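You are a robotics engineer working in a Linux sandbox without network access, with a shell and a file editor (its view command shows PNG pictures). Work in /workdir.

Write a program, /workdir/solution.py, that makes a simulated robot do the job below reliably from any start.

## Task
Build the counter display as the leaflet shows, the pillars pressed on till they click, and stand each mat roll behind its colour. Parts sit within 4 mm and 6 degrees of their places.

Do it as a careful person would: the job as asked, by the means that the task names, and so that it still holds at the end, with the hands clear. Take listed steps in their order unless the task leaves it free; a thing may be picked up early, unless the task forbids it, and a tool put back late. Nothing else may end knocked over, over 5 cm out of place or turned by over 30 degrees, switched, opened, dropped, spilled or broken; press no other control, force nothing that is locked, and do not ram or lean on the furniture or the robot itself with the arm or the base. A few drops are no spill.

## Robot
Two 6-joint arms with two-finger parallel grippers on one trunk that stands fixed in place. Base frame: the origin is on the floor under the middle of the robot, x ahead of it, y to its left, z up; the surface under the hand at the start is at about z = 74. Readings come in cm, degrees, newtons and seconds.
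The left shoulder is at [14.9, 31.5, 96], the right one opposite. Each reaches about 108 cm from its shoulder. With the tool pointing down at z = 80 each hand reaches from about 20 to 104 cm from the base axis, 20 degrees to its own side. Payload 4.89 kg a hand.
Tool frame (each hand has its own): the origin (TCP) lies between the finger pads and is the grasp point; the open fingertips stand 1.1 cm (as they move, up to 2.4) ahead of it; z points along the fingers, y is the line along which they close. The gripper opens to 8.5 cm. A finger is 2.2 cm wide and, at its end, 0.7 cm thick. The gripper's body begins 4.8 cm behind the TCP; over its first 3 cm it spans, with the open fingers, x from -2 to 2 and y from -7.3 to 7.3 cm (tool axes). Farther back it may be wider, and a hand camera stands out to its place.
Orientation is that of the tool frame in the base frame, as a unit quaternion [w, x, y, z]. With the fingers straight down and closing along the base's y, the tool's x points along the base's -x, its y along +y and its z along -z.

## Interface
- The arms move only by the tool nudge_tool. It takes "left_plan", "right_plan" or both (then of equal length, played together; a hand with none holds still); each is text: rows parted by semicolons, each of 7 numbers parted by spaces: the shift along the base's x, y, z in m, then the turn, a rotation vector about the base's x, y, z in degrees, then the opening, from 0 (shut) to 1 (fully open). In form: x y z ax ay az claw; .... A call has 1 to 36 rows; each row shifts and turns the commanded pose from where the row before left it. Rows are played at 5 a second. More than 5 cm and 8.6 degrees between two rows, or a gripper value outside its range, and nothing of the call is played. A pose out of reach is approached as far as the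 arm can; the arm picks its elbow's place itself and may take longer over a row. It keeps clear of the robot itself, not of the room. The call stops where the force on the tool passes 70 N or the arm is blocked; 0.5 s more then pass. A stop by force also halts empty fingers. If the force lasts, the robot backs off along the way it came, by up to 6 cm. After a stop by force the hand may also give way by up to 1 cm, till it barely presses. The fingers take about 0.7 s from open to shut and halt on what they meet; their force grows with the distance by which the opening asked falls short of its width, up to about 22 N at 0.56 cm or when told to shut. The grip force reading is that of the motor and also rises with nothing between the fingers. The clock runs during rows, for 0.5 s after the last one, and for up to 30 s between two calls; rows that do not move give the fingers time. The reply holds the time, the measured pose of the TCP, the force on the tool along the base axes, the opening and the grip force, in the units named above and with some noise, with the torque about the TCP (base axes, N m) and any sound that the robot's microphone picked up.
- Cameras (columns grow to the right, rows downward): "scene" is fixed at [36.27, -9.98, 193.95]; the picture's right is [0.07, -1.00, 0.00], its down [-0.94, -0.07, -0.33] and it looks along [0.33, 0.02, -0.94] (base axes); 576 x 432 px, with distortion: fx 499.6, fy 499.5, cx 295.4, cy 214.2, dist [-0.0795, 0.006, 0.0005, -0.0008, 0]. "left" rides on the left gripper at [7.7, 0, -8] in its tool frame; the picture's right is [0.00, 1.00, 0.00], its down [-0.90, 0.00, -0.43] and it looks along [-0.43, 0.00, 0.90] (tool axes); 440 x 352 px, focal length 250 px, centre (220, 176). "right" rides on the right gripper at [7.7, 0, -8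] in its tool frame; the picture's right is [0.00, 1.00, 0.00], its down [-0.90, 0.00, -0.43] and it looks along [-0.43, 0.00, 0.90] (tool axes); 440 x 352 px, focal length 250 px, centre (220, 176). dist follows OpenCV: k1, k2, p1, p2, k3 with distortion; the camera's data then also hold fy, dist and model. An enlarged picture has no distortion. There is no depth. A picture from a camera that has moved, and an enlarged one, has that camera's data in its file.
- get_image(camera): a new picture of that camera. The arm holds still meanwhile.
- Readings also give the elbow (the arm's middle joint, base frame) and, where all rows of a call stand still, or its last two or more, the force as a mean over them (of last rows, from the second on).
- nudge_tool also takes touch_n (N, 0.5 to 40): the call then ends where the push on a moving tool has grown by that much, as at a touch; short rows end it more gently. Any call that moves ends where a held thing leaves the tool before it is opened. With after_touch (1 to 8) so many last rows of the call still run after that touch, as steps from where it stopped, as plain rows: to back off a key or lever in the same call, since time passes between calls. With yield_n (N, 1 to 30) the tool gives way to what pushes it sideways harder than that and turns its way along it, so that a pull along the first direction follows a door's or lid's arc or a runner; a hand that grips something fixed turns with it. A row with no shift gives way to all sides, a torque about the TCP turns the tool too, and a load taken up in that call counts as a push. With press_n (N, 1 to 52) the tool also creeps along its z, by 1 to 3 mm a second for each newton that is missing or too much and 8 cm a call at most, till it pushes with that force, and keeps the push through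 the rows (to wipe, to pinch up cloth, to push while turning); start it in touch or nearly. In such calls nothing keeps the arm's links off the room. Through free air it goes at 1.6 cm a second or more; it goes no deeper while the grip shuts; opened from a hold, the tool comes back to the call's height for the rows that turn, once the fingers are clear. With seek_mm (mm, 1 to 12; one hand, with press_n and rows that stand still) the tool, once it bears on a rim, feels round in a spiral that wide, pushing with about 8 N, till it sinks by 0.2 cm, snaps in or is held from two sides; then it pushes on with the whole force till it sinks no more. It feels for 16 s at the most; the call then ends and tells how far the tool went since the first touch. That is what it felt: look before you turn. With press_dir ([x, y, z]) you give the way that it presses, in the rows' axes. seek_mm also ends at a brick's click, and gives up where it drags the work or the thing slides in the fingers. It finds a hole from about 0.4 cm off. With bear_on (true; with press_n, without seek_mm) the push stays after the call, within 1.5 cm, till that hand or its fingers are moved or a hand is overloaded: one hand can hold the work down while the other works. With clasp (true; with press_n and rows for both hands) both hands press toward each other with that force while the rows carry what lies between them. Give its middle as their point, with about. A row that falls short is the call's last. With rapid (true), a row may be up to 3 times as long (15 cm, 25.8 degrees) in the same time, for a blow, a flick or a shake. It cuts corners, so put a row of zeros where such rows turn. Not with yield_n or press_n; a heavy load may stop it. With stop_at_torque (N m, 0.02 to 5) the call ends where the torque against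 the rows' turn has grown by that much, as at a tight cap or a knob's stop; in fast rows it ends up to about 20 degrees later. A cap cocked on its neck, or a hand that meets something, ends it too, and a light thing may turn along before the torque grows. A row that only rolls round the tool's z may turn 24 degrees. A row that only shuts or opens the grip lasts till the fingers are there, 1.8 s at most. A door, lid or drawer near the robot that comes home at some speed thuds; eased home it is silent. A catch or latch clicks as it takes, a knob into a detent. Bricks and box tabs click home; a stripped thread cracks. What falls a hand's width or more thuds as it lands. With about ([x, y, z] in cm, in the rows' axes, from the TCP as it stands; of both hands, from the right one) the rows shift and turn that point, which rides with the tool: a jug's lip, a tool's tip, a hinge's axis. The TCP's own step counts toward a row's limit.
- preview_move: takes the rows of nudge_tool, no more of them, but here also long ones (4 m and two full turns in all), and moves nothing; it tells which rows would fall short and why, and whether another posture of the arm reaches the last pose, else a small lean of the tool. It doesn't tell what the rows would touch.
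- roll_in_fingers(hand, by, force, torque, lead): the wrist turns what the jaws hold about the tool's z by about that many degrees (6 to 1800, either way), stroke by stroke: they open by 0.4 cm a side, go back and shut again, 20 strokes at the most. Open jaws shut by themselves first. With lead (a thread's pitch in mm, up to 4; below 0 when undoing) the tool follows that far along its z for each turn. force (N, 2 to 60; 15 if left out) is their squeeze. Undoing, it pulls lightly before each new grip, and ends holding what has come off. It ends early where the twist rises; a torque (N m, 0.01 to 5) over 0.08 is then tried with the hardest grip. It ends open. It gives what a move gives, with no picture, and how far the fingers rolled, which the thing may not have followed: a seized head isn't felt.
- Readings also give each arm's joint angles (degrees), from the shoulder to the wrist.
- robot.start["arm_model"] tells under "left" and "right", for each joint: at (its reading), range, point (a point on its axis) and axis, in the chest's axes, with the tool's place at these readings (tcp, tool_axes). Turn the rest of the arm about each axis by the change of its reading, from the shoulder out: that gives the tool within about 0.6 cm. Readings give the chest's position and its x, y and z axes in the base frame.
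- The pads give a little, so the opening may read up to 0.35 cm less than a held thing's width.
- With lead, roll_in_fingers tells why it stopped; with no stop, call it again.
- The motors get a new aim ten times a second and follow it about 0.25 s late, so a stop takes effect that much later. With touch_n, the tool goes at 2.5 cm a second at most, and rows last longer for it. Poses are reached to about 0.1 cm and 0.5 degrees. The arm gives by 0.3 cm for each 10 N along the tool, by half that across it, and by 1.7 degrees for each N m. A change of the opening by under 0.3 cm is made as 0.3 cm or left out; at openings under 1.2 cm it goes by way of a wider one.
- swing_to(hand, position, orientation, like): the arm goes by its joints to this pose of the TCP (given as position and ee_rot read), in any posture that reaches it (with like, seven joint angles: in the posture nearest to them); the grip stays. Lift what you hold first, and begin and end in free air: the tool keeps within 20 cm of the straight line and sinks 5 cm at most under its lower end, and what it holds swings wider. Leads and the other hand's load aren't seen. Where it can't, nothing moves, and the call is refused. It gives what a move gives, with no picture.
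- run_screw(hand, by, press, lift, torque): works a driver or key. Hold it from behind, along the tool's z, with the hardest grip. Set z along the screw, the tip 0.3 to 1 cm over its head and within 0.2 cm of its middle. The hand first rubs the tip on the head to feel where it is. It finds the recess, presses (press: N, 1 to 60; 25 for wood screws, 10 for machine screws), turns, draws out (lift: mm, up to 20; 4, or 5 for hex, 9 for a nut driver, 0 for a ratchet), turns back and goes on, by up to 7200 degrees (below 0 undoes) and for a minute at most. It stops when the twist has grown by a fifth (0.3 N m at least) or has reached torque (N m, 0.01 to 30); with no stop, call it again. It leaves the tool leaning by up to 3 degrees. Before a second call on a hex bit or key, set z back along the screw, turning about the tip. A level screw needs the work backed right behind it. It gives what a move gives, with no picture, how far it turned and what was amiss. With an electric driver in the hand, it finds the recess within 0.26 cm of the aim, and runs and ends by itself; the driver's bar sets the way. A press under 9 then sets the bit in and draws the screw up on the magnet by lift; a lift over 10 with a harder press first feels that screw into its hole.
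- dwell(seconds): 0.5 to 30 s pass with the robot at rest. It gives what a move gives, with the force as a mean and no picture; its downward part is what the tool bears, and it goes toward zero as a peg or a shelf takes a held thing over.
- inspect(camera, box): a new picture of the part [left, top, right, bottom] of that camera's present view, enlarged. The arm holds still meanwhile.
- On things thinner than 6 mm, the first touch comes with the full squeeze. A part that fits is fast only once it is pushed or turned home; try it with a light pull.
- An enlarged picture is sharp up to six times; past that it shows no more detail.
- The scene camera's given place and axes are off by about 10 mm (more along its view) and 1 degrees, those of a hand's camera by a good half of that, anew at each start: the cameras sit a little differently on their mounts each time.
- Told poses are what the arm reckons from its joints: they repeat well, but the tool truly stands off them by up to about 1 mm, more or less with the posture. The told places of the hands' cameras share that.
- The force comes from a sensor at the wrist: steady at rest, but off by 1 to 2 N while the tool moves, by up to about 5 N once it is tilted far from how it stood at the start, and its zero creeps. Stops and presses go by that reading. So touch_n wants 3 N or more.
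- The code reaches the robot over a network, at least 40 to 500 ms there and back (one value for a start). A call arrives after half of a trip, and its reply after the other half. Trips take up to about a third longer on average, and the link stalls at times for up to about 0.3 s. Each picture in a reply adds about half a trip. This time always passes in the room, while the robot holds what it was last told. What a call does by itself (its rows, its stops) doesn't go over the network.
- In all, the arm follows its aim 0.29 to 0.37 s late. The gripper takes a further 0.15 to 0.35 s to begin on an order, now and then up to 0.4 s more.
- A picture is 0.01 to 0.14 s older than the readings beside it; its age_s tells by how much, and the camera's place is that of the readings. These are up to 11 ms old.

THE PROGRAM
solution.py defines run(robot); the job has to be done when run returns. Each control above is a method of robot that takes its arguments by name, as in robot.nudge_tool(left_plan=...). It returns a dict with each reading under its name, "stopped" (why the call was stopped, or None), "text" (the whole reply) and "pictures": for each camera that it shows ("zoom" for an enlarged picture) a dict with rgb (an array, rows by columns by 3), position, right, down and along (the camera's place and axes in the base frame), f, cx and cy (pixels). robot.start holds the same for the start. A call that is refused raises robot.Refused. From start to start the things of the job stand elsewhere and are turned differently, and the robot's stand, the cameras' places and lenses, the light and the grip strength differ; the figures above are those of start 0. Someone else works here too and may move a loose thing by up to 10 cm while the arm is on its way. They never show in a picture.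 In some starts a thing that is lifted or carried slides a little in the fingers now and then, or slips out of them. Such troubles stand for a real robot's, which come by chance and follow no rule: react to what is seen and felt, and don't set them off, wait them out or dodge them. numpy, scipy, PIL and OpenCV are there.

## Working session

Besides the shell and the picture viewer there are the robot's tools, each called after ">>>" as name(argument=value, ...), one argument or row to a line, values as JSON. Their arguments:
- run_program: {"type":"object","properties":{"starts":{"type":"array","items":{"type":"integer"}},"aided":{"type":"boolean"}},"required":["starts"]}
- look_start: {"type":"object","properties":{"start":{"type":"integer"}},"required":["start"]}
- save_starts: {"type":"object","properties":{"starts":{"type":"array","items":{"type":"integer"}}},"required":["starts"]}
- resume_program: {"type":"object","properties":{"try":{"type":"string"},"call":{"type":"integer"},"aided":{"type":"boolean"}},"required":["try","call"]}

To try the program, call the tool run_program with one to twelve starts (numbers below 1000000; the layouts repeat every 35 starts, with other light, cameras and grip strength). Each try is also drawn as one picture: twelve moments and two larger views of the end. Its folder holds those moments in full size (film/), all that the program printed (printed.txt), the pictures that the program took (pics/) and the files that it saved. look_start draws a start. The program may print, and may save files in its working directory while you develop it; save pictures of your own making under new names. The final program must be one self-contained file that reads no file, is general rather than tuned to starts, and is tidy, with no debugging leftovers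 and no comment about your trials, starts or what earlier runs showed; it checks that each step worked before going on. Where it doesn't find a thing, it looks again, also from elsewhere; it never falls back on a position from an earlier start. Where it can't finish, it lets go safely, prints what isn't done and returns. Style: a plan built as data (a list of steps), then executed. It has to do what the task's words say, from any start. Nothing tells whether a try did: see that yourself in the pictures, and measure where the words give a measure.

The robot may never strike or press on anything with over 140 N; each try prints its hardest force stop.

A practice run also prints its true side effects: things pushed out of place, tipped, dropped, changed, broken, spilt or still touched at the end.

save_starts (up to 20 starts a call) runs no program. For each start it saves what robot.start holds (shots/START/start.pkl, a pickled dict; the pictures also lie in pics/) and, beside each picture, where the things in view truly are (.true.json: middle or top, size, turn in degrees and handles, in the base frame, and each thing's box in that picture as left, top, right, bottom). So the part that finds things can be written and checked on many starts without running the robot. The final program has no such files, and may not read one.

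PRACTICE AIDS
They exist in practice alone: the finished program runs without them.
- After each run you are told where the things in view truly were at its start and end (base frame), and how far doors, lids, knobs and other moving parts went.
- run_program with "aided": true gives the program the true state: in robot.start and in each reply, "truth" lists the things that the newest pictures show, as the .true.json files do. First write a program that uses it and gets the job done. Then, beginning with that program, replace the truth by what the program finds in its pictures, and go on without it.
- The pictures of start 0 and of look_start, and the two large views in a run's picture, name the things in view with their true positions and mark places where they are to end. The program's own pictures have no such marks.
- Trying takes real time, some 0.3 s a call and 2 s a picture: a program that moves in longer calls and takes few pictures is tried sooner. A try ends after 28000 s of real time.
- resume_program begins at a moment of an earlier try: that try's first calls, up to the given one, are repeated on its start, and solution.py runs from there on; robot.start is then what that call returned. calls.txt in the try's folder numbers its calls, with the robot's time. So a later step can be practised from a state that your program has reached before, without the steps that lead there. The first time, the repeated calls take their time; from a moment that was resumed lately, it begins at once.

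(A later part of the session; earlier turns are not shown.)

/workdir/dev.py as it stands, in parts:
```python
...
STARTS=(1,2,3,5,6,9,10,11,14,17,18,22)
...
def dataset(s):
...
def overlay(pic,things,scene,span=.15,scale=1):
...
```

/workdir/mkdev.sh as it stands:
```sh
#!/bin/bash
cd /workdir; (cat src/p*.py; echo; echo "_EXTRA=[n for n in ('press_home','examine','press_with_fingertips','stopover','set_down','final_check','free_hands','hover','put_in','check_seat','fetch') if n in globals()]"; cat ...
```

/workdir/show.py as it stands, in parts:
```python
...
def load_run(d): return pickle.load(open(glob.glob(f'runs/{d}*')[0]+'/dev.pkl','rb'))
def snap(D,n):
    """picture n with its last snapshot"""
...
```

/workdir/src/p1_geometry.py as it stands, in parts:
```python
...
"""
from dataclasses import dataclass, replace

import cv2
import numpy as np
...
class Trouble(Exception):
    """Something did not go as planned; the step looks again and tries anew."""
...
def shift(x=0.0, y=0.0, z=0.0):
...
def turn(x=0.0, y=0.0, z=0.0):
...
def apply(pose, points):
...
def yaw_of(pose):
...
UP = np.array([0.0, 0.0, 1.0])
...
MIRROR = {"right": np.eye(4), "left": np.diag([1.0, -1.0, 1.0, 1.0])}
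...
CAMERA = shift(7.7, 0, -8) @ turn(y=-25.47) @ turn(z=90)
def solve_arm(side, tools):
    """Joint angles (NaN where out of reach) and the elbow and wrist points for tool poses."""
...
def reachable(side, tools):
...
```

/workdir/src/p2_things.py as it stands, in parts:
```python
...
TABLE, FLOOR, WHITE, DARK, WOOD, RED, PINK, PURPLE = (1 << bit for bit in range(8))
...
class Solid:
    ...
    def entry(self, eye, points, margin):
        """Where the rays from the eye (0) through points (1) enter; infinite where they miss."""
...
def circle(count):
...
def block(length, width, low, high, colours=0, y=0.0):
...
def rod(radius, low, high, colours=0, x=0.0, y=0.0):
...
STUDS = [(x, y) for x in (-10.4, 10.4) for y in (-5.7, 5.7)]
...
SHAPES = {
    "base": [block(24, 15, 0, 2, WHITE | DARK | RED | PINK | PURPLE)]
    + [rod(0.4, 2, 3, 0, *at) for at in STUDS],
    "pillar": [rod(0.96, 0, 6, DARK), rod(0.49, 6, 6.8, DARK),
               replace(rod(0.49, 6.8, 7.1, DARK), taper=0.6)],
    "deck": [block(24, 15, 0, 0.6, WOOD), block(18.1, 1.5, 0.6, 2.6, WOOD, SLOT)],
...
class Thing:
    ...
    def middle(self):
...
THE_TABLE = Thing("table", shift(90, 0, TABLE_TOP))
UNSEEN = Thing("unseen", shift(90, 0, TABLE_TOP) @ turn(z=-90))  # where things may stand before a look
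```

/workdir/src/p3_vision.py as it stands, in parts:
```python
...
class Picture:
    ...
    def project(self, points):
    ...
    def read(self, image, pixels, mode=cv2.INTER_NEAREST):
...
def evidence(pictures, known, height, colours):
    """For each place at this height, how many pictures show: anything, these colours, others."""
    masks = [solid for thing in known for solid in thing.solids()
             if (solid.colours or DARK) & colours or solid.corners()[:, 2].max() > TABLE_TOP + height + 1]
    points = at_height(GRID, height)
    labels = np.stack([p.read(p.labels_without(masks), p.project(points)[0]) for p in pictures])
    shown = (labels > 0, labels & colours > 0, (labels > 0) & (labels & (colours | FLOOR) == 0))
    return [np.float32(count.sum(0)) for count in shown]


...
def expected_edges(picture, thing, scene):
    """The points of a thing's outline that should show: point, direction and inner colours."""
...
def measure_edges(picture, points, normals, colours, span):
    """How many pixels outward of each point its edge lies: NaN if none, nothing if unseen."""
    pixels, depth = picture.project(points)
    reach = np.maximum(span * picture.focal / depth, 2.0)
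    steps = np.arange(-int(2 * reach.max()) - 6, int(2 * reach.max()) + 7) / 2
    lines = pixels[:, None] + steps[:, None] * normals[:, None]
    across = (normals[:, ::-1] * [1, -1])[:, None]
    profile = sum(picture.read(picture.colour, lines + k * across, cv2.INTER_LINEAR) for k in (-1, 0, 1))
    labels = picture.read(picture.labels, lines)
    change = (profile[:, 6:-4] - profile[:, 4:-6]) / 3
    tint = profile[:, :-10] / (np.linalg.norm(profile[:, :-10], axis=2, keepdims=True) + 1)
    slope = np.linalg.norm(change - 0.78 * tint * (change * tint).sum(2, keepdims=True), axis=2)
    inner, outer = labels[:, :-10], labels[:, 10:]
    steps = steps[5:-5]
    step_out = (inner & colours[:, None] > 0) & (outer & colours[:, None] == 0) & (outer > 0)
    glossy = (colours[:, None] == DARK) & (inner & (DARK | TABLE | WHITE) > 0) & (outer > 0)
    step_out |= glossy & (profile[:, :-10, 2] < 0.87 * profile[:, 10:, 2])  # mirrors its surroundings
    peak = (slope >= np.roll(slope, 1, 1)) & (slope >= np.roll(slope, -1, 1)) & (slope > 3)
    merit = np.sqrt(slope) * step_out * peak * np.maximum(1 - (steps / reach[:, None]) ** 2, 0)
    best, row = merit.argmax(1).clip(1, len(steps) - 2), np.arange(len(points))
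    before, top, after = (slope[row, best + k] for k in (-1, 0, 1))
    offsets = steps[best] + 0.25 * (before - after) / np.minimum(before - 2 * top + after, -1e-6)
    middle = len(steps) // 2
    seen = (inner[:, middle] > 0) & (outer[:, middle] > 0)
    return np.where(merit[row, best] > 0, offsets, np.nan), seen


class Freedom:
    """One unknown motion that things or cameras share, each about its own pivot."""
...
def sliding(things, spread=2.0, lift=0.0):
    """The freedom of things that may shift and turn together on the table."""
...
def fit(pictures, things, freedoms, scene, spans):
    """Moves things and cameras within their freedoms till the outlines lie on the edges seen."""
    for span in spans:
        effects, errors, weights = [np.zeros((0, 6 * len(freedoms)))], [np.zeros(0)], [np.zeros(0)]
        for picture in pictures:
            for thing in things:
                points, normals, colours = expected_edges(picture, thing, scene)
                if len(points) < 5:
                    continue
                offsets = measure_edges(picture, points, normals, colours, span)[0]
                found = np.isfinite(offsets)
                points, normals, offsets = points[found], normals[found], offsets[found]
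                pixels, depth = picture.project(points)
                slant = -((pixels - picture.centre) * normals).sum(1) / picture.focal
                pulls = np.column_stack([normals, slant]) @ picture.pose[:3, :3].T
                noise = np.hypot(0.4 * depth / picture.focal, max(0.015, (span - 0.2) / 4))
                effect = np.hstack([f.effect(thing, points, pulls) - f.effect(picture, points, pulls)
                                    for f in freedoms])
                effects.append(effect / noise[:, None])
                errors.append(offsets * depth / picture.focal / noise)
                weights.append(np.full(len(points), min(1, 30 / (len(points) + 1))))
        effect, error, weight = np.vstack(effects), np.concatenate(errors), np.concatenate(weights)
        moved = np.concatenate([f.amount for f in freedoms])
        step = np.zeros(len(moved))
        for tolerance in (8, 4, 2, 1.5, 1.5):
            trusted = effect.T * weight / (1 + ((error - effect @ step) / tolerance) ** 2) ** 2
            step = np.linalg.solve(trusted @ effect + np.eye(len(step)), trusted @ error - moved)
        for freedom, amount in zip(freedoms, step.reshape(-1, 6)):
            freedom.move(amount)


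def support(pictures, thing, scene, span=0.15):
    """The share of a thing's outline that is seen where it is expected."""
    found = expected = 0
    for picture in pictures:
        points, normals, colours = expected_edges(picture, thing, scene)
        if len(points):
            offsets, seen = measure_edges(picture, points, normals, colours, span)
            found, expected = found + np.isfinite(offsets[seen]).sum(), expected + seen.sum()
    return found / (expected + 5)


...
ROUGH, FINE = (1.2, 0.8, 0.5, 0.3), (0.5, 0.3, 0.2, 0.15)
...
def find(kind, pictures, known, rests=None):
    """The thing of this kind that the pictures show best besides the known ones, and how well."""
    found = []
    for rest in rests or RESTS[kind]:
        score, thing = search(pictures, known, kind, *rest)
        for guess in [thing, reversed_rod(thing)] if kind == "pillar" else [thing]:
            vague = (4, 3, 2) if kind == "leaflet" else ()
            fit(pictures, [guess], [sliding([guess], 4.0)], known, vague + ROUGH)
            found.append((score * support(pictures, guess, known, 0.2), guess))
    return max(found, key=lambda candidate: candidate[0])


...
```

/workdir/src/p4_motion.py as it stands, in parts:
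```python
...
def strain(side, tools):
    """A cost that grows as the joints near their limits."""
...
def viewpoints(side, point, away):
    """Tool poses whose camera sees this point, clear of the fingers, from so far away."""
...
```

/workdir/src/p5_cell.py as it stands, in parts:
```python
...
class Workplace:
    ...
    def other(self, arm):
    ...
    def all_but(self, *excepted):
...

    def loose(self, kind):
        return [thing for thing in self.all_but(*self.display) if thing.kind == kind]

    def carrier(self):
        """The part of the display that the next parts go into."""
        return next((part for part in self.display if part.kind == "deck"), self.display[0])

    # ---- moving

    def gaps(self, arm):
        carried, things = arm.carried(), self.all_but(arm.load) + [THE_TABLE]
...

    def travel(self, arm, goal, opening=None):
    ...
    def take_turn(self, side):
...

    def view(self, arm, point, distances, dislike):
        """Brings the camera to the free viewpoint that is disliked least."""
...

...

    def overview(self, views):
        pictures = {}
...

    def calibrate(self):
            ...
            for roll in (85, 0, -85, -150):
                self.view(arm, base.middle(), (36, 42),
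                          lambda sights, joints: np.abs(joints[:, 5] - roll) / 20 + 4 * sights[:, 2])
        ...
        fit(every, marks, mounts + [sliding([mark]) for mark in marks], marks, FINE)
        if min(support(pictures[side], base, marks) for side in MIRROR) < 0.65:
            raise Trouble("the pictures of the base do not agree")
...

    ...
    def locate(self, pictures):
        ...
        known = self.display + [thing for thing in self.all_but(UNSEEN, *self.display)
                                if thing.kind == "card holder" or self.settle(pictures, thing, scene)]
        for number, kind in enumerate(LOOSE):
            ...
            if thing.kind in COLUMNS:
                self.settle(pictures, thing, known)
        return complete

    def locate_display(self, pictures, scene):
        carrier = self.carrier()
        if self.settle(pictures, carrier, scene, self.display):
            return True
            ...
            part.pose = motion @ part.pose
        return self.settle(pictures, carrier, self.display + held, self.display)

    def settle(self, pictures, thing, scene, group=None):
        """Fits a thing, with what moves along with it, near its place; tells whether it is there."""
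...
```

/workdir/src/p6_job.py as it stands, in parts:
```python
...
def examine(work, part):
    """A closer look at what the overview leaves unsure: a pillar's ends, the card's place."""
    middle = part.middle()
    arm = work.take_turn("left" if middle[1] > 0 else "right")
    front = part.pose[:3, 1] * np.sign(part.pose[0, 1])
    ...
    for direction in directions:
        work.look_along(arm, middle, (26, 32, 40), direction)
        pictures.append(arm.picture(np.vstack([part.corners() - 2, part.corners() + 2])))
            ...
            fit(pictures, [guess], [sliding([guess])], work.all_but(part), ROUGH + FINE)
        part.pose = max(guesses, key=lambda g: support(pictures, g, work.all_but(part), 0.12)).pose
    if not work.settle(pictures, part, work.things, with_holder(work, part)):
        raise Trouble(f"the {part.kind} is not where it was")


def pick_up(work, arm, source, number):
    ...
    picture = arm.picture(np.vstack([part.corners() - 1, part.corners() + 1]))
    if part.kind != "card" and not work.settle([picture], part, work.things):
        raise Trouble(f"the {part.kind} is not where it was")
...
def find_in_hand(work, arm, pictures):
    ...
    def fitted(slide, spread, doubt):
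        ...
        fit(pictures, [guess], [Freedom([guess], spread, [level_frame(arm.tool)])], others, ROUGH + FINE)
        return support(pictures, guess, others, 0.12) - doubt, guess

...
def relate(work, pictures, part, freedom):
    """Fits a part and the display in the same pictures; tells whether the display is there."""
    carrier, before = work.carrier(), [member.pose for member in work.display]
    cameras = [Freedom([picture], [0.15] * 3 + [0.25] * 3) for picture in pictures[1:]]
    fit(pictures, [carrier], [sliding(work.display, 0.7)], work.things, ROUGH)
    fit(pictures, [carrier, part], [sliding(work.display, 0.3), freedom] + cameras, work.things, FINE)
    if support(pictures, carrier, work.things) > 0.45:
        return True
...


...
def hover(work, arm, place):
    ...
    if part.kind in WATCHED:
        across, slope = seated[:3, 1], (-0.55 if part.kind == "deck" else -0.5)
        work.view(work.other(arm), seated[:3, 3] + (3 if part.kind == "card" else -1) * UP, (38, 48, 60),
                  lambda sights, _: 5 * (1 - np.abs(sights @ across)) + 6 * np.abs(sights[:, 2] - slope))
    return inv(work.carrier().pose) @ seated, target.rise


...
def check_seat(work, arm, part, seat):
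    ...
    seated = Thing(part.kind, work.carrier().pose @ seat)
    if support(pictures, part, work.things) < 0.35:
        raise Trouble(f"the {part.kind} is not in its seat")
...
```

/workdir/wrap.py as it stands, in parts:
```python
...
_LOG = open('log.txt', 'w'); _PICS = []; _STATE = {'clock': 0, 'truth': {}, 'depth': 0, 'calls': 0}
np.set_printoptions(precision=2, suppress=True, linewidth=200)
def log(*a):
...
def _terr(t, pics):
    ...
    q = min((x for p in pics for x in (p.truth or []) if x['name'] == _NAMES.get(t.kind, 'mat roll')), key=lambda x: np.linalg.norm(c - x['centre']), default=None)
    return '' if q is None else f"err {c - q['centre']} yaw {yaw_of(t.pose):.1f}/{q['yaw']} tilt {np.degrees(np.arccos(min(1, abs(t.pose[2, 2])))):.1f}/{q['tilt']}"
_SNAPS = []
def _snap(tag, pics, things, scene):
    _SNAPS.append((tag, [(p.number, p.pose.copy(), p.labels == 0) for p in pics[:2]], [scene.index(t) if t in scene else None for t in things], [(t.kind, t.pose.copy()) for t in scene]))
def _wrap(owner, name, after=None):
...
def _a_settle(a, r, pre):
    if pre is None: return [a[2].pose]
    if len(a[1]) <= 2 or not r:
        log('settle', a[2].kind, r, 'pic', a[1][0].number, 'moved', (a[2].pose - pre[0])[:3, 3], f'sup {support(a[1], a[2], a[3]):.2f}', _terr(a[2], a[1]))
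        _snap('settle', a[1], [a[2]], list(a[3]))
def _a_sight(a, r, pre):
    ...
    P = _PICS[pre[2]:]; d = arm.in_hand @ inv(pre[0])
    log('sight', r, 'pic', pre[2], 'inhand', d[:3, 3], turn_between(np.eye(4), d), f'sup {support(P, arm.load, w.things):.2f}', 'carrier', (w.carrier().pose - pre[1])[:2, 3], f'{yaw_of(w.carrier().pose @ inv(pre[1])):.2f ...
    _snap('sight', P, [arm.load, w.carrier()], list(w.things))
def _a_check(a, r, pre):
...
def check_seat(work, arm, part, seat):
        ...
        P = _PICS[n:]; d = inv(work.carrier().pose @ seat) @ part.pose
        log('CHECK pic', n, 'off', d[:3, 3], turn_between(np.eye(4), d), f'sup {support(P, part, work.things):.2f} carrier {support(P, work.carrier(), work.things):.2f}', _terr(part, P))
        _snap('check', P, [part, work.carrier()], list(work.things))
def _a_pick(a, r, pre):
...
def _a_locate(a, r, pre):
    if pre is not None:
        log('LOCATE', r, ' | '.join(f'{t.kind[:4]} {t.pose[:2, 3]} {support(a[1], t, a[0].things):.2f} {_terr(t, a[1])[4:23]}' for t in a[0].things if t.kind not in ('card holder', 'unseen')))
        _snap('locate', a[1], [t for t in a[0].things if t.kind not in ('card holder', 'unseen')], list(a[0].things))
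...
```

```bash
cd /workdir && grep -v LOCATE runs/013_start6/log.txt | cut -c1-215 | head -56; tail -1 runs/013_start6/log.txt
```

```text
  75.9 #31  STEP pillar 1 on its stud
  75.9 #31    PICK pillar right grip 3 tilt 0 at [ 79.1  -25.01  74.  ] cost 0.0
 111.6 #33     settle pillar True pic 14 moved [-0.04  0.03  0.  ] sup 0.82 err [-0.05  0.02  0.05] yaw -177.1/-78.0 tilt 0.0/0
 115.8 #35     . r 5 None   p [79.09, -25.01, 79.06] F [0.0, 0.3, 0.0] gap 3.76
 123.6 #40    sight True pic 15 inhand [0.07 0.03 0.  ] [ 0.13 -0.48 -0.01] sup 0.85 carrier [-0.08  0.1 ] 0.04 sup 0.93 err [-0.14  0.09  0.01] yaw 11.6/-70.0 tilt 0.2/0 | err [-0.1  0.1  0. ] yaw -168.4/-168.0 t
 125.9 #42    sight True pic 16 inhand [ 0. -0.  0.] [ 0.07  0.03 -0.02] sup 0.79 carrier [-0.02  0.01] -0.06 sup 0.93 err [-0.15  0.12 -0.06] yaw 11.6/-70.0 tilt 0.3/0 | err [-0.12  0.11  0.  ] yaw -168.4/-168.
 130.1 #44    . r 9    p [86.88, -3.05, 81.2] F [0.2, 0.1, 0.9] gap 2.0
 132.0 #45    . r 20  heard snap p [86.85, -3.04, 81.07] F [-1.1, 0.0, -0.5] gap 2.0
 132.0 #45   press_home -> True
 135.3 #48    CHECK pic 17 off [-0.12 -0.    0.33] [-0.08 -0.86  0.21] sup 0.89 carrier 0.95 err [-0.25  0.03  0.28] yaw 11.6/-70.0 tilt 0.9/0
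 135.3 #48  STEP pillar 2 on its stud
 135.3 #48    PICK pillar right grip 3 tilt 0 at [ 74.71 -26.56  74.  ] cost 0.0
 140.0 #50     settle pillar True pic 18 moved [-0.04 -0.    0.  ] sup 0.83 err [-0.03  0.04  0.05] yaw -149.2/-94.0 tilt 0.0/0
 145.0 #52     . r 5 None   p [74.73, -26.64, 79.07] F [-0.3, 0.1, -0.1] gap 3.85
 151.7 #56      . r None stopped in row 5 (right hand): the held thing left the tool; the commanded pose is now the measured one   p [85.78, -18.88, 84.35] F [0.3, -0.2, -0.3] gap 0.0
 151.7 #56      !! travel Trouble the pillar has slipped out of the fingers
 151.7 #56  free_hands -> 
 187.8 #69  STEP pillar 2 on its stud
 201.9 #70    PICK pillar right grip 3 tilt 0 at [ 77.99 -24.97  74.  ] cost 0.0
 206.9 #72     settle pillar True pic 25 moved [-0.02  0.11  0.  ] sup 0.82 err [-0.03  0.03  0.05] yaw -2.2/-104.0 tilt 0.0/0
 211.5 #74     . r 5 None   p [78.02, -24.84, 79.06] F [0.3, 0.0, -0.1] gap 3.81
 218.7 #79    sight True pic 26 inhand [ 0.08  0.02 -0.  ] [-0.08 -0.5  -0.  ] sup 0.84 carrier [-0.08  0.15] -0.03 sup 0.94 err [-0.07  0.06  0.02] yaw 11.4/-76.0 tilt 0.7/0 | err [-0.05  0.04  0.  ] yaw -168.7/-16
 223.1 #81    . r 9    p [89.26, -14.18, 81.18] F [0.4, 0.2, 1.5] gap 2.0
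 225.0 #82    . r 20  heard snap p [89.25, -14.2, 81.04] F [-2.0, -0.4, 0.3] gap 2.0
 225.0 #82   press_home -> True
 228.2 #85    CHECK pic 27 off [-0.09 -0.02  0.25] [-0.17 -0.47 -0.03] sup 0.90 carrier 0.94 err [-0.15  0.07  0.2 ] yaw 11.3/-76.0 tilt 0.5/0
 228.2 #85  STEP pillar 3 on its stud
 235.0 #86    PICK pillar left grip 3 tilt 0 at [ 62.56 -25.91  74.  ] cost 0.0
 242.7 #88     settle pillar True pic 28 moved [-0.1  -0.05  0.  ] sup 0.83 err [-0.04  0.04  0.05] yaw 13.3/-106.0 tilt 0.0/0
 246.8 #90     . l 5 None   p [62.38, -26.0, 79.12] F [-0.1, 0.1, 0.3] gap 3.81
 254.0 #95    sight True pic 29 inhand [0.16 0.03 0.02] [ 0.01 -1.37  0.01] sup 0.88 carrier [ 0.08 -0.12] 0.03 sup 0.73 err [-0.16  0.05  0.02] yaw -33.8/-93.0 tilt 1.3/0 | err [ 0.02 -0.09  0.  ] yaw -168.6/-169.
 256.3 #97    sight True pic 30 inhand [ 0. -0.  0.] [-0.02  0.08  0.  ] sup 0.86 carrier [-0.   -0.01] -0.02 sup 0.78 err [-0.13  0.05 -0.06] yaw -33.8/-93.0 tilt 0.2/1 | err [ 0.02 -0.09  0.  ] yaw -168.6/-169.
 260.1 #99    . l 9    p [66.83, -7.37, 82.04] F [0.3, 0.5, 1.1] gap 2.0
 261.5 #101   sight True pic 31 inhand [-0.01  0.    0.  ] [0.01 0.1  0.01] sup 0.88 carrier [0.01 0.01] 0.00 sup 0.79 err [-0.14  0.09  0.01] yaw -33.8/-93.0 tilt 0.4/1 | err [ 0.02 -0.09  0.  ] yaw -168.6/-169.
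 265.2 #103   . l 9    p [66.67, -7.31, 81.93] F [0.4, 0.5, -0.4] gap 2.0
 266.7 #105   sight True pic 32 inhand [-0.01  0.   -0.  ] [0.01 0.15 0.01] sup 0.86 carrier [-0.01  0.01] 0.04 sup 0.78 err [-0.2   0.09 -0.  ] yaw -33.3/-93.0 tilt 0.2/1 | err [0.02 0.02 0.  ] yaw -168.6/-169.0 t
 271.6 #108   . l 9    p [66.91, -7.41, 82.06] F [-0.5, 0.5, 1.6] gap 2.0
 273.1 #110   sight True pic 33 inhand [-0.01  0.    0.  ] [0.   0.19 0.  ] sup 0.88 carrier [-0.01 -0.01] -0.02 sup 0.78 err [-0.21  0.05 -0.05] yaw -33.4/-93.0 tilt 0.2/1 | err [0.   0.01 0.  ] yaw -168.6/-169.0 t
 278.4 #113   . l 9    p [66.61, -7.31, 81.2] F [0.3, 0.1, 1.1] gap 2.0
 280.1 #114   . l 20  heard snap p [66.58, -7.24, 81.06] F [-2.4, 1.4, 0.8] gap 2.0
 280.1 #114  press_home -> True
 283.4 #117   CHECK pic 34 off [-0.16  0.    0.18] [-0.08 -0.89 -0.  ] sup 0.94 carrier 0.92 err [-0.16  0.07  0.13] yaw -33.6/-94.0 tilt 0.9/0
 283.4 #117 STEP pillar 4 on its stud
 290.6 #118   PICK pillar right grip 3 tilt 0 at [ 62.3  -32.15  74.  ] cost 0.0
 294.5 #120    settle pillar True pic 35 moved [-0.08  0.06  0.  ] sup 0.81 err [0.01 0.01 0.05] yaw -169.7/-124.0 tilt 0.0/0
 299.2 #122    . r 5 None   p [62.23, -32.11, 79.18] F [-0.1, -0.2, 0.3] gap 3.85
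 306.2 #127   sight True pic 36 inhand [0.06 0.03 0.  ] [-0.07 -0.35 -0.  ] sup 0.86 carrier [0.02 0.09] 0.06 sup 0.92 err [-0.09  0.02 -0.07] yaw 11.0/-94.0 tilt 0.4/0 | err [0.06 0.1  0.  ] yaw -168.5/-169.0 t
 310.6 #129   . r 9    p [68.93, -18.37, 81.19] F [-0.5, -0.3, 1.0] gap 2.0
 312.4 #130   . r 20  heard snap p [68.87, -18.36, 81.04] F [-3.6, -1.7, 1.2] gap 2.0
 312.4 #130  press_home -> True
 315.9 #133   CHECK pic 37 off [-0.18 -0.01  0.26] [-0.16 -0.47 -0.06] sup 0.94 carrier 0.94 err [-0.18 -0.01  0.21] yaw 11.5/-93.0 tilt 0.5/0
 315.9 #133 STEP the deck on the pillars
 315.9 #133   PICK deck right grip 21 tilt -0 at [ 81.64 -45.13  74.  ] cost 0.3
 321.5 #135    settle deck True pic 38 moved [0.07 0.08 0.  ] sup 0.96 err [0.01 0.05 0.  ] yaw -74.2/-74.0 tilt 0.0/0
 325.9 #137    . r 5 None   p [87.21, -43.54, 77.24] F [0.0, 0.2, 0.5] gap 3.56
 340.8 #144   sight True pic 39 inhand [ 0.06 -0.03  0.02] [0.11 0.07 0.52] sup 0.94 carrier [-0.   -0.13] -0.03 sup 0.69 err [ 0.    0.04 -0.02] yaw -168.8/-168.0 tilt 0.4/0 | err [-0.02 -0.14  0.  ] yaw -168.5/-16
1367.2 #689 END real 965s cpu 259s pics 321
```

```bash
cd /workdir && grep -v LOCATE runs/013_start0/log.txt | cut -c1-215 | grep -A14 "STEP the deck" | head -24; grep -c "r 9\|l 9" runs/013_start0/log.txt
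```

```text
 298.3 #138 STEP the deck on the pillars
 305.1 #139   PICK deck right grip 21 tilt -0 at [ 86.92 -38.19  74.  ] cost 0.1
 309.7 #141    settle deck False pic 40 moved [0. 0. 0.] sup 0.01 err [ 0.92 -5.89  0.  ] yaw 132.6/132.0 tilt 0.0/0
 309.7 #141    !! pick_up Trouble the deck is not where it was
 309.7 #141 free_hands -> 
 347.6 #154   settle deck False pic 41 moved [0. 0. 0.] sup 0.01 err [ 0.92 -5.89  0.  ] yaw 132.6/132.0 tilt 0.0/0
 347.6 #154 STEP the deck on the pillars
 361.1 #155   PICK deck right grip 21 tilt -0 at [ 85.92 -32.33  74.  ] cost 0.1
 365.9 #157    settle deck True pic 47 moved [ 0.01 -0.03  0.  ] sup 0.96 err [-0.08 -0.06  0.  ] yaw 131.4/132.0 tilt 0.0/0
 370.4 #159    . r 5 None   p [81.67, -36.07, 77.2] F [0.4, 0.1, 0.6] gap 3.61
 384.9 #166   sight True pic 48 inhand [ 0.02 -0.07  0.04] [-0.13 -0.03  0.38] sup 0.97 carrier [0.31 0.37] -0.12 sup 0.46 err [-0.03  0.01 -0.05] yaw 144.2/144.0 tilt 0.3/0 | err [0.33 0.37 0.  ] yaw 144.5/145.0 ti
 388.4 #169   sight False pic 50 inhand [-0.02 -0.01 -0.  ] [-0.08  0.05  0.02] sup 0.96 carrier [0. 0.] -0.00 sup 0.41 err [-0.07 -0.01  0.01] yaw 144.7/145.0 tilt 0.4/0 | err [0.33 0.37 0.  ] yaw 144.5/145.0 til
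 393.3 #174   settle base False pic 52 moved [0. 0. 0.] sup 0.37 err [0.33 0.37 0.  ] yaw 144.5/145.0 tilt 0.0/0
 393.3 #174   settle base False pic 52 moved [0. 0. 0.] sup 0.31 err [0.48 0.37 0.  ] yaw 144.9/145.0 tilt 0.0/0
 393.3 #174   !! put_in Trouble the display is not where it was
 408.6 #179   . r 4    p [81.73, -36.02, 77.61] F [0.4, -0.5, -0.1] gap 1.48
 412.0 #181  set_down -> 
 412.0 #181 free_hands -> 
 449.3 #194 STEP the deck on the pillars
 461.6 #195   PICK deck right grip 21 tilt -0 at [ 85.94 -32.29  73.91] cost 0.1
 466.4 #197    settle deck True pic 63 moved [-0.03  0.01  0.  ] sup 0.96 err [-0.09 -0.09 -0.09] yaw 131.8/132.0 tilt 0.2/0
 470.7 #199    . r 5 None   p [81.67, -36.1, 77.15] F [-0.1, -0.1, 0.4] gap 3.65
 485.2 #206   sight False pic 64 inhand [ 0.01 -0.08 -0.03] [-0.27 -0.02  0.26] sup 0.97 carrier [0. 0.] 0.00 sup 0.43 err [-0.05 -0.06 -0.01] yaw 144.3/144.0 tilt 0.5/0 | err [0.01 0.01 0.  ] yaw 144.7/145.0 til
 490.1 #211   settle base False pic 66 moved [0. 0. 0.] sup 0.32 err [0.01 0.01 0.  ] yaw 144.7/145.0 tilt 0.0/0
11
```

```bash
cd /workdir && grep -v LOCATE runs/013_start6/log.txt | cut -c1-235 | sed -n 56,75p; python3 show.py 013_start6 39 40 42 013_start0 48 49 53
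```

```text
 340.8 #144   sight True pic 39 inhand [ 0.06 -0.03  0.02] [0.11 0.07 0.52] sup 0.94 carrier [-0.   -0.13] -0.03 sup 0.69 err [ 0.    0.04 -0.02] yaw -168.8/-168.0 tilt 0.4/0 | err [-0.02 -0.14  0.  ] yaw -168.5/-168.
 344.0 #147   sight False pic 41 inhand [ 0.02 -0.04 -0.  ] [-0.23  0.12  0.07] sup 0.95 carrier [0. 0.] -0.00 sup 0.38 err [-0.03 -0.09  0.03] yaw -168.9/-168.0 tilt 0.3/0 | err [-0.02 -0.14  0.  ] yaw -168.5/-168.
 361.3 #157   sight True pic 47 inhand [-0.01  0.04  0.  ] [ 0.21 -0.11  0.03] sup 0.95 carrier [0.   0.15] -0.02 sup 0.73 err [ 0.01  0.01 -0.05] yaw -168.4/-168.0 tilt 0.6/1 | err [-0.02 -0.2   0.  ] yaw -168.6/-168.
 364.5 #160   sight False pic 49 inhand [ 0.02 -0.05 -0.01] [-0.26  0.12  0.06] sup 0.94 carrier [0. 0.] 0.00 sup 0.38 err [-0.03  0.02  0.04] yaw -168.5/-168.0 tilt 0.3/0 | err [-0.02 -0.2   0.  ] yaw -168.6/-168.
 381.8 #170   sight True pic 55 inhand [-0.03  0.06  0.01] [ 0.3  -0.13 -0.1 ] sup 0.93 carrier [-0.01  0.18] -0.00 sup 0.67 err [ 0.03 -0.   -0.06] yaw -168.4/-168.0 tilt 0.2/0 | err [ 0.   -0.16  0.  ] yaw -168.5/-168.
 384.9 #173   sight False pic 57 inhand [ 0.01 -0.04  0.  ] [-0.21  0.09  0.08] sup 0.95 carrier [0. 0.] -0.00 sup 0.34 err [-0.05 -0.01 -0.02] yaw -168.5/-168.0 tilt 0.1/0 | err [ 0.   -0.16  0.  ] yaw -168.5/-168.
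 402.2 #183   sight True pic 63 inhand [-0.02  0.04  0.01] [ 0.2  -0.08 -0.09] sup 0.94 carrier [-0.    0.17] -0.01 sup 0.75 err [-0.02 -0.01 -0.06] yaw -168.9/-168.0 tilt 0.3/0 | err [ 0.01 -0.17  0.  ] yaw -168.6/-168.
 405.4 #186   sight False pic 65 inhand [ 0.03 -0.06 -0.01] [-0.27  0.12  0.09] sup 0.95 carrier [0. 0.] -0.00 sup 0.34 err [-0.   -0.04 -0.05] yaw -168.5/-168.0 tilt 0.5/0 | err [ 0.01 -0.17  0.  ] yaw -168.6/-168.
 422.8 #196   sight True pic 71 inhand [-0.03  0.06  0.01] [ 0.27 -0.12 -0.08] sup 0.94 carrier [-0.01  0.14] 0.13 sup 0.69 err [ 0.01  0.03 -0.02] yaw -168.4/-168.0 tilt 0.4/1 | err [ 0.   -0.18  0.  ] yaw -168.5/-168.
 428.8 #199   . r 6    p [79.21, -16.24, 86.13] F [0.2, 0.1, -1.3] gap 1.47
 430.3 #202   sight False pic 73 inhand [ 0.04 -0.06 -0.01] [-0.29  0.14  0.12] sup 0.93 carrier [0. 0.] 0.00 sup 0.34 err [-0.08 -0.01  0.01] yaw -168.7/-168.0 tilt 0.5/0 | err [ 0.   -0.08  0.  ] yaw -168.5/-168.
 447.4 #212   sight True pic 79 inhand [-0.03  0.05  0.  ] [ 0.3  -0.18 -0.04] sup 0.95 carrier [-0.    0.13] -0.09 sup 0.76 err [-0.04  0.02 -0.04] yaw -168.6/-168.0 tilt 0.3/0 | err [ 0.   -0.12  0.  ] yaw -168.6/-168.
 450.6 #215   sight False pic 81 inhand [ 0.01 -0.06 -0.02] [-0.26  0.12 -0.03] sup 0.95 carrier [0. 0.] 0.00 sup 0.39 err [-0.04 -0.04 -0.01] yaw -168.6/-168.0 tilt 0.4/0 | err [ 0.   -0.12  0.  ] yaw -168.6/-168.
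 468.0 #225   sight True pic 87 inhand [-0.03  0.09  0.02] [ 0.34 -0.12 -0.09] sup 0.93 carrier [-0.02  0.18] 0.04 sup 0.72 err [ 0.   -0.02  0.02] yaw -168.0/-168.0 tilt 0.2/0 | err [ 0.01 -0.08  0.  ] yaw -168.4/-168.
 474.2 #228   . r 6    p [79.31, -16.61, 86.26] F [-0.2, -0.1, 0.9] gap 1.47
 475.6 #231   sight False pic 89 inhand [ 0.03 -0.07 -0.01] [-0.33  0.16  0.09] sup 0.95 carrier [0. 0.] 0.00 sup 0.38 err [-0.03  0.02  0.  ] yaw -168.6/-168.0 tilt 0.5/0 | err [ 0.01 -0.08  0.  ] yaw -168.4/-168.
 492.9 #241   sight True pic 95 inhand [-0.01  0.04  0.01] [ 0.22 -0.12 -0.01] sup 0.94 carrier [-0.01  0.19] 0.08 sup 0.72 err [ 0.02  0.03 -0.01] yaw -168.6/-168.0 tilt 0.5/1 | err [ 0.02 -0.06  0.  ] yaw -168.4/-168.
 496.1 #244   sight False pic 97 inhand [ 0.03 -0.06 -0.02] [-0.26  0.14  0.07] sup 0.95 carrier [0. 0.] -0.00 sup 0.37 err [-0.04 -0.01  0.01] yaw -168.6/-168.0 tilt 0.4/0 | err [ 0.02 -0.06  0.  ] yaw -168.4/-168.
 513.3 #252   !! put_in Trouble the deck does not go in
 527.4 #257   . r 4    p [87.28, -43.55, 77.14] F [-0.4, 0.0, 1.0] gap 1.47
```

View /workdir/v/a.png

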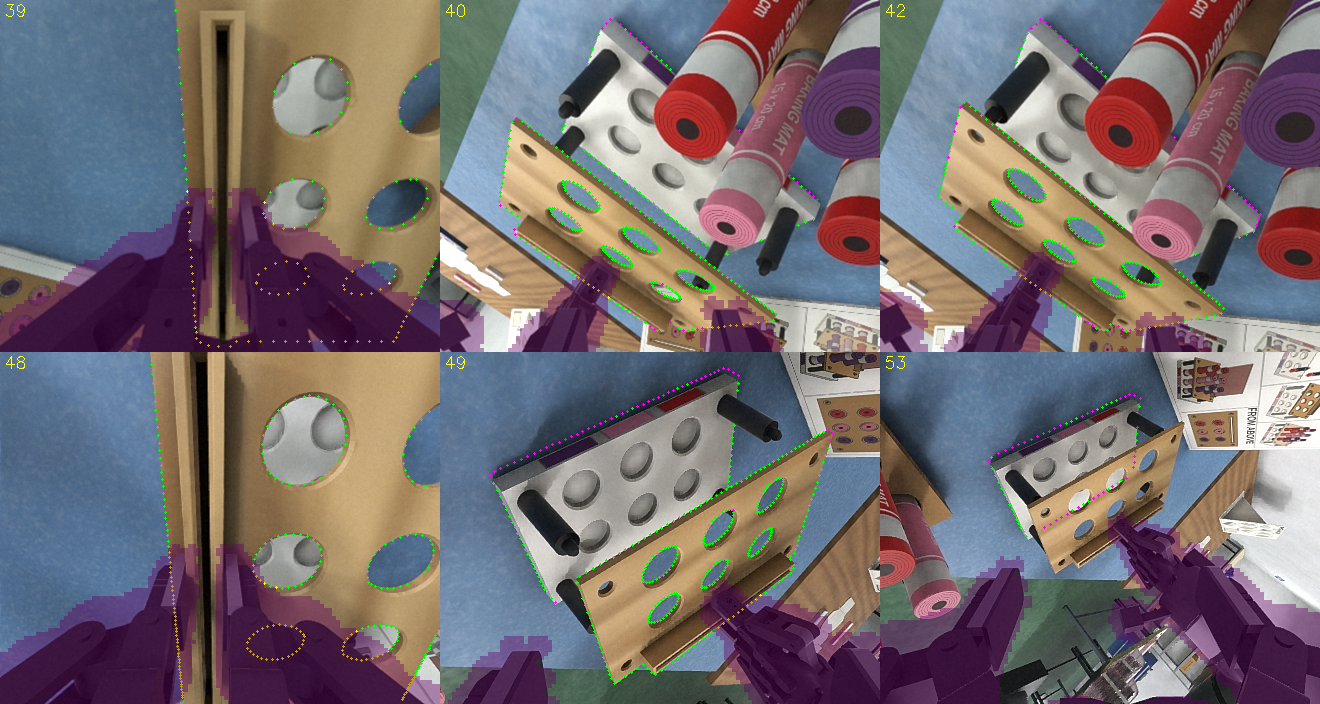

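```bash
cd /workdir && python3 - <<'E'
from show import *
D=load_run('013_start6')
ims=[]
for n in (29,15):
    pic,T,S=snap(D,n)
    for b in T:
        pass
    K=2
    im=overlay(pic,T,S,scale=K)
    base=T[1]
    for st in STUDS:
        for z,r in ((2,.4),(3,.3)):
            for p in (pic.project(apply(base.pose,r*circle(10)+(*st,z)))[0]+.5)*K: cv2.circle(im,(int(p[0]),int(p[1])),1,(255,0,0),-1)
    ims.append(im[:500,100:850])
cv2.imwrite('v/a.png',np.hstack(ims)[...,::-1])
E
```

```text
(no output)
```

View /workdir/v/a.png

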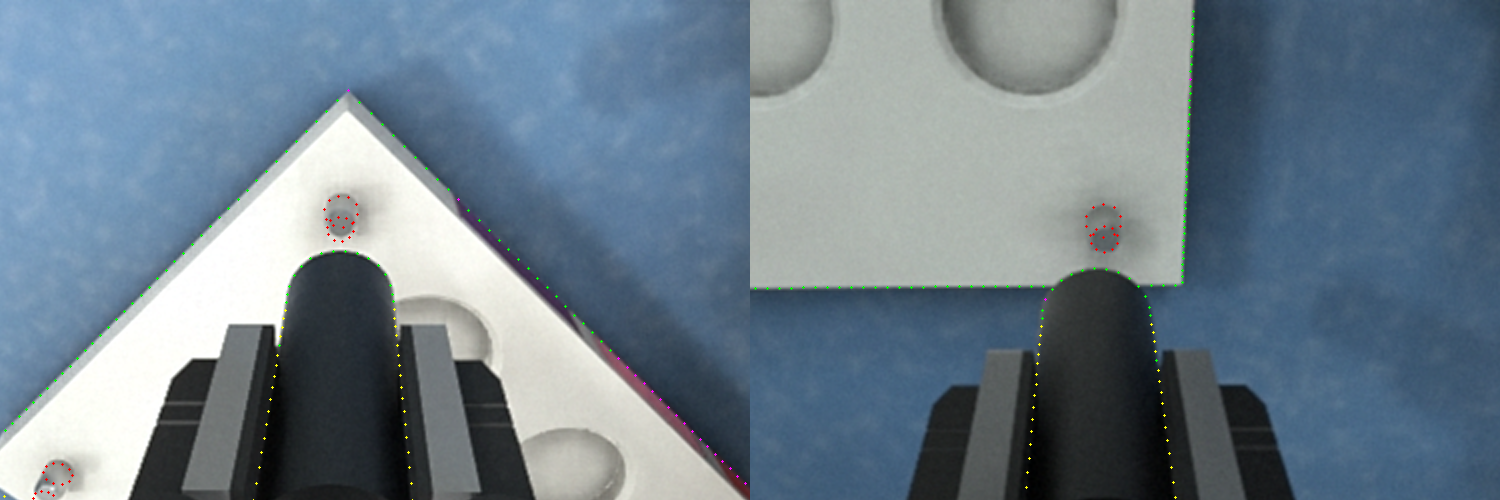

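```bash
cd /workdir && cat t8.py | head -60; python3 - <<'E'
p='src/p3_vision.py'; s=open(p).read()
s=s.replace('''    glossy = (colours[:, None] == DARK) & (inner & (DARK | TABLE | WHITE) > 0) & (outer > 0)
    step_out |= glossy & (profile[:, :-10, 2] < 0.87 * profile[:, 10:, 2])  # mirrors its surroundings
''','''    # The pillars mirror their surroundings and the base's sides are white too: there the shade tells.
    shade = np.log((profile[:, :-10, 2] + 1) / (profile[:, 10:, 2] + 1)) * (outer > 0)
    step_out |= (colours[:, None] == DARK) & (inner & (DARK | TABLE | WHITE) > 0) & (shade < -0.14)
    step_out |= (colours[:, None] == WHITE) & (inner == WHITE) & (shade > 0.1)
''')
s=s.replace("if (solid.colours or DARK) & colours or","if (solid.colours or colours) & colours or")
open(p,'w').write(s)
p='src/p2_things.py'; s=open(p).read()
s=s.replace("rod(0.96, 0, 6, DARK)","rod(0.98, 0, 6, DARK)")
open(p,'w').write(s)
E
```

```text
from t3 import *
SC={}
def survey(s):
    P,T,known=calibrated(s); o=[]; t0=time.time(); known=[known[0]]
    for kind in ['deck']+list(COLUMNS)*2+['roll holder','card','leaflet']+['pillar']*5:
        sc,t=find(kind,P,known)
        if t is None: o.append(f'{kind[:4]} -'); continue
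        known.append(t); SC[t]=sc; o.append(f'{kind[:4]} {sc:.2f} {err(t,T)}')
        if kind=='card': known.append(Thing('card holder',t.pose@shift(z=-1.6)))
    o=[]
    for t in known:
        if t.kind=='card holder': continue
        fit(P,[t],[sliding([t])],known,FINE); o.append(f'{t.kind[:2]} {SC.get(t,0)*100:.0f} {support(P,t,known)*100:.0f} {err(t,T)}')
    print(s,f'{time.time()-t0:.0f}s','|'.join(o))
    pickle.dump([(t.kind,t.pose) for t in known],open(f'v/known{s}.pkl','wb'))
    return P,T,known
if __name__=='__main__':
    for s in (map(int,sys.argv[1:]) if sys.argv[1:] else STARTS): survey(s)
```

```bash
cd /workdir && cat > t11.py <<'E'
from show import *
studs=[rod(0.4, 2, 3, 0, *at) for at in STUDS]
V={'full':[block(24,15,0,2,WHITE|DARK|RED|PINK|PURPLE)]+studs,
   'top':[block(24,15,0,2),block(24,15,1.99,2,WHITE)]+studs,
   'both':[block(24,15,0,2,WHITE|DARK|RED|PINK|PURPLE),block(24,15,1.99,2,WHITE)]+studs}
def run(v):
    SHAPES['base']=V[v]; E=[];M=[];SU=[]
    for s in STARTS:
        P,T=dataset(s); tb=[t for t in T if t['name']=='display base'][0]
        base=Thing('base',shift(tb['centre'][0]+.5,tb['centre'][1]-.5,74)@turn(z=tb['yaw']+1))
        pics={side:[p for p in P if p.side==side] for side in MIRROR}
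        mounts=[Freedom(pics[side],[.6]*6) for side in MIRROR]
        fit(P,[base],mounts+[sliding([base])],[base],(2,1.5,1,1,.7,.5,.3))
        sc,deck=find('deck',P,[base]); marks=[base,deck]
        fit(P,marks,mounts+[sliding([m]) for m in marks],marks,FINE)
        td=[t for t in T if t['name']=='hole deck'][0]
        E.append(np.r_[base.pose[:2,3]-tb['centre'][:2],deck.pose[:2,3]-td['centre'][:2]]); M.append([m.amount*m.spread for m in mounts]); SU.append([support(P,m,marks) for m in marks])
    E=np.array(E); print(v,'mean',E.mean(0),'sd',E.std(0),'sup',np.min(SU,0),np.mean(SU,0)); return np.array(M)
R={v:run(v) for v in V}
for v in ('top','both'):
    d=(R[v]-R['full']).reshape(-1,6); print(v,d.mean(0),d.std(0))
for v in V: print(v,R[v].reshape(-1,6).mean(0))
E
time python3 t11.py
```

```text
full mean [ 0.02 -0.02 -0.02 -0.01] sd [0.04 0.05 0.03 0.08] sup [0.87 0.9 ] [0.95 0.97]
top mean [-0.02 -0.03 -0.01  0.01] sd [0.04 0.06 0.03 0.07] sup [0.91 0.9 ] [0.96 0.97]
both mean [-0.   -0.02 -0.02  0.  ] sd [0.04 0.05 0.03 0.07] sup [0.89 0.9 ] [0.95 0.97]
top [ 0.01 -0.01  0.04 -0.03 -0.   -0.01] [0.05 0.04 0.05 0.06 0.05 0.05]
both [ 0.01  0.    0.03 -0.01 -0.   -0.  ] [0.04 0.02 0.03 0.02 0.04 0.03]
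full [ 0.03 -0.04  0.05 -0.03 -0.07  0.03]
top [ 0.03 -0.05  0.09 -0.06 -0.07  0.02]
both [ 0.03 -0.04  0.07 -0.04 -0.08  0.03]
real	1m28.244s
user	1m34.713s
sys	0m1.780s
```

```bash
cd /workdir && python3 - <<'E'
import re
p='src/p2_things.py'; s=open(p).read()
s=s.replace('''    "base": [block(24, 15, 0, 2, WHITE | DARK | RED | PINK | PURPLE)]
    + [rod(0.4, 2, 3, 0, *at) for at in STUDS],''','''    "base": [block(24, 15, 0, 2), block(24, 15, 1.99, 2, WHITE)] + [rod(0.4, 2, 3, 0, *at) for at in STUDS],''')
open(p,'w').write(s)
p='src/p3_vision.py'; s=open(p).read()
s=s.replace('''def support(pictures, thing, scene, span=0.15):
    """The share of a thing's outline that is seen where it is expected."""
    found = expected = 0
    for picture in pictures:
        points''','''def support(pictures, things, scene, span=0.15):
    """The share of the things' outlines that is seen where it is expected."""
    found = expected = 0
    for picture, thing in product(pictures, things):
        points''')
s=s.replace("support(pictures, guess, known, 0.2)","support(pictures, [guess], known, 0.2)")
s=s.replace('''        for picture in pictures:
            for thing in things:
                points, normals, colours = expected_edges(picture, thing, scene)
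                if len(points) < 5:
                    continue
                offsets = measure_edges(picture, points, normals, colours, span)[0]
                found = np.isfinite(offsets)
                points, normals, offsets = points[found], normals[found], offsets[found]
                pixels, depth = picture.project(points)
                slant = -((pixels - picture.centre) * normals).sum(1) / picture.focal
                pulls = np.column_stack([normals, slant]) @ picture.pose[:3, :3].T
                noise = np.hypot(0.4 * depth / picture.focal, max(0.015, (span - 0.2) / 4))
                effect = np.hstack([f.effect(thing, points, pulls) - f.effect(picture, points, pulls)
                                    for f in freedoms])
                effects.append(effect / noise[:, None])
                errors.append(offsets * depth / picture.focal / noise)
                weights.append(np.full(len(points), min(1, 30 / (len(points) + 1))))
''','''        for picture, thing in product(pictures, things):
            points, normals, colours = expected_edges(picture, thing, scene)
            if len(points) < 5:
                continue
            offsets = measure_edges(picture, points, normals, colours, span)[0]
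            found = np.isfinite(offsets)
            points, normals, offsets = points[found], normals[found], offsets[found]
            pixels, depth = picture.project(points)
            slant = -((pixels - picture.centre) * normals).sum(1) / picture.focal
            pulls = np.column_stack([normals, slant]) @ picture.pose[:3, :3].T
            noise = np.hypot(0.4 * depth / picture.focal, max(0.015, (span - 0.2) / 4))
            effect = np.hstack([f.effect(thing, points, pulls) - f.effect(picture, points, pulls)
                                for f in freedoms])
            effects.append(effect / noise[:, None])
            errors.append(offsets * depth / picture.focal / noise)
            weights.append(np.full(len(points), min(1, 30 / (len(points) + 1))))
''')
open(p,'w').write(s)
p='src/p1_geometry.py'; s=open(p).read()
s=s.replace("from dataclasses import dataclass, replace\n","from dataclasses import dataclass, replace\nfrom itertools import product\n")
open(p,'w').write(s)

p='src/p5_cell.py'; s=open(p).read()
a=s.index("    def view(self"); b=s.index("    def overview(")
s=s[:a]+'''    def view(self, arm, subjects, distances, dislike):
        """Brings the camera to a free viewpoint on these things, the one disliked least."""
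        spots = np.array([subject.middle() for subject in subjects])
        tools = np.concatenate([viewpoints(arm.side, spots.mean(0), away) for away in distances])
        tools = tools[reachable(arm.side, tools)]
        joints, eyes = solve_arm(arm.side, tools)[0], (tools @ CAMERA)[:, :3, 3]
        sights = spots.mean(0) - eyes
        sights /= np.linalg.norm(sights, axis=1, keepdims=True)
        solids = [solid for thing in self.all_but(UNSEEN, *subjects) + [THE_TABLE] for solid in thing.solids()]
        hidden = np.mean([np.min([s.entry(spot, eyes, 0.7) for s in solids], 0) < 1 for spot in spots], 0)
        effort = np.abs(joints - solve_arm(arm.side, arm.tool)[0]).max(1) / 150
        costs = dislike(sights, joints) + 8 * hidden + np.nan_to_num(effort) + 3 * strain(arm.side, tools)
        free = self.gaps(arm)(tools) > 3.5
        if not free.any():
            raise Trouble("no place to look from")
        self.travel(arm, tools[free][costs[free].argmin()])

    def look_along(self, arm, subjects, distances, direction):
        direction = direction / np.linalg.norm(direction)
        self.view(arm, subjects, distances, lambda sights, _: 5 * np.linalg.norm(sights - direction, axis=1))

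'''+s[b:]
s=s.replace("self.view(arm, base.middle(), (36, 42),","self.view(arm, [base], (36, 42),")
s=s.replace("support(pictures[side], base, marks)","support(pictures[side], [base], marks)")
s=s.replace('''    # ---- moving
''','''    def marks(self):
        """The parts that show best where the display stands."""
        return self.display if self.carrier().kind == "base" else [self.carrier()]

    # ---- moving
''')
s=s.replace("if self.settle(pictures, carrier, scene, self.display):","if self.settle(pictures, self.marks(), scene, self.display):")
s=s.replace("return self.settle(pictures, carrier, self.display + held, self.display)","return self.settle(pictures, self.marks(), self.display + held, self.display)")
s=s.replace("self.settle(pictures, thing, scene)]","self.settle(pictures, [thing], scene)]")
s=s.replace("self.settle(pictures, thing, known)","self.settle(pictures, [thing], known)")
a=s.index("    def settle(self")
s=s[:a]+'''    def settle(self, pictures, things, scene, group=None):
        """Fits things, with the group that moves along, near their place; tells if they are there."""
        group = group or things
        before = [member.pose for member in group]
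        fit(pictures, things, [sliding(group)], scene, (1.0, 0.7) + FINE)
        if support(pictures, things, scene) > 0.45:
            return True
        for member, pose in zip(group, before):
            member.pose = pose
        return False
'''
open(p,'w').write(s)

p='src/p6_job.py'; s=open(p).read()
s=s.replace("work.look_along(arm, middle, (26, 32, 40), direction)","work.look_along(arm, [part], (26, 32, 40), direction)")
s=s.replace('''    middle = part.middle()
    arm = work.take_turn("left" if middle[1] > 0 else "right")''','''    arm = work.take_turn("left" if part.middle()[1] > 0 else "right")''')
s=s.replace("support(pictures, g, work","support(pictures, [g], work")
s=s.replace("work.settle(pictures, part, work.things,","work.settle(pictures, [part], work.things,")
s=s.replace("work.settle([picture], part, work.things)","work.settle([picture], [part], work.things)")
s=s.replace("support(pictures, guess, others","support(pictures, [guess], others")
s=s.replace("support(pictures, part, work.things)","support(pictures, [part], work.things)")
s=s.replace("carrier, before = work.carrier(), [member","marks, before = work.marks(), [member")
s=s.replace("fit(pictures, [carrier], [sliding(work.display, 0.7)]","fit(pictures, marks, [sliding(work.display, 0.7)]")
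s=s.replace("fit(pictures, [carrier, part], [sliding(work.display, 0.3)","fit(pictures, marks + [part], [sliding(work.display, 0.3)")
s=s.replace("support(pictures, carrier, work.things)","support(pictures, marks, work.things)")
s=s.replace('''        across, slope = seated[:3, 1], (-0.55 if part.kind == "deck" else -0.5)
        work.view(work.other(arm), seated[:3, 3] + (3 if part.kind == "card" else -1) * UP, (38, 48, 60),
                  lambda sights, _: 5 * (1 - np.abs(sights @ across)) + 6 * np.abs(sights[:, 2] - slope))
''','''        frontal = 6 if part.kind == "card" else 1
        work.view(work.other(arm), [part] + work.marks(), (34, 44, 56),
                  lambda sights, _: 6 * np.abs(sights[:, 2] + 0.5) - frontal * np.abs(sights @ seated[:3, 1]))
''')
open(p,'w').write(s)

p='wrap.py'; s=open(p).read()
s=s.replace('''    if pre is None: return [a[2].pose]
    if len(a[1]) <= 2 or not r:
        log('settle', a[2].kind, r, 'pic', a[1][0].number, 'moved', (a[2].pose - pre[0])[:3, 3], f'sup {support(a[1], a[2], a[3]):.2f}', _terr(a[2], a[1]))
        _snap('settle', a[1], [a[2]], list(a[3]))''','''    t = a[2][0]
    if pre is None: return [t.pose]
    if len(a[1]) <= 4 or not r:
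        log('settle', t.kind, r, 'pic', a[1][0].number, 'moved', (t.pose - pre[0])[:3, 3], f'sup {support(a[1], a[2], a[3]):.2f}', _terr(t, a[1]))
        _snap('settle', a[1], a[2], list(a[3]))''')
s=s.replace("support(P, arm.load,","support(P, [arm.load],").replace("support(P, w.carrier(),","support(P, w.marks(),").replace("support(P, part,","support(P, [part],").replace("support(P, work.carrier(),","support(P, work.marks(),").replace("support(a[1], t, a[0]","support(a[1], [t], a[0]")
s=s.replace("[arm.load, w.carrier()], list","[arm.load] + w.marks(), list").replace("[part, work.carrier()], list","[part] + work.marks(), list")
s=s.replace("for p in pics[:2]]","for p in pics[:6]]")
# compact logs
s=s.replace('''return '' if q is None else f"err {c - q['centre']} yaw {yaw_of(t.pose):.1f}/{q['yaw']} tilt {np.degrees(np.arccos(min(1, abs(t.pose[2, 2])))):.1f}/{q['tilt']}"''',
'''return '' if q is None else f"err {c - q['centre']}" + (f" yaw {(yaw_of(t.pose) - q['yaw'] + 90) % 180 - 90:.1f}" if t.kind in ('base', 'deck', 'card') else '') + f" tilt {np.degrees(np.arccos(min(1, abs(t.pose[2, 2])))):.1f}/{q['tilt']}"''')
s=s.replace("_terr(w.carrier(), P)[:40])","_terr(w.carrier(), P).split(' tilt')[0])")
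s=s.replace("np.set_printoptions(precision=2, suppress=True, linewidth=200)","np.set_printoptions(formatter={'float_kind': lambda v: f'{v:.2f}'.replace('0.', '.', abs(v) < .995).replace('-.00', '0').replace('.00', '0' if abs(v) < .5 else '')}, linewidth=200)")
open(p,'w').write(s)
E
grep -n "support(" src/*.py | wc -l; ./mkdev.sh
```

```text
8
```

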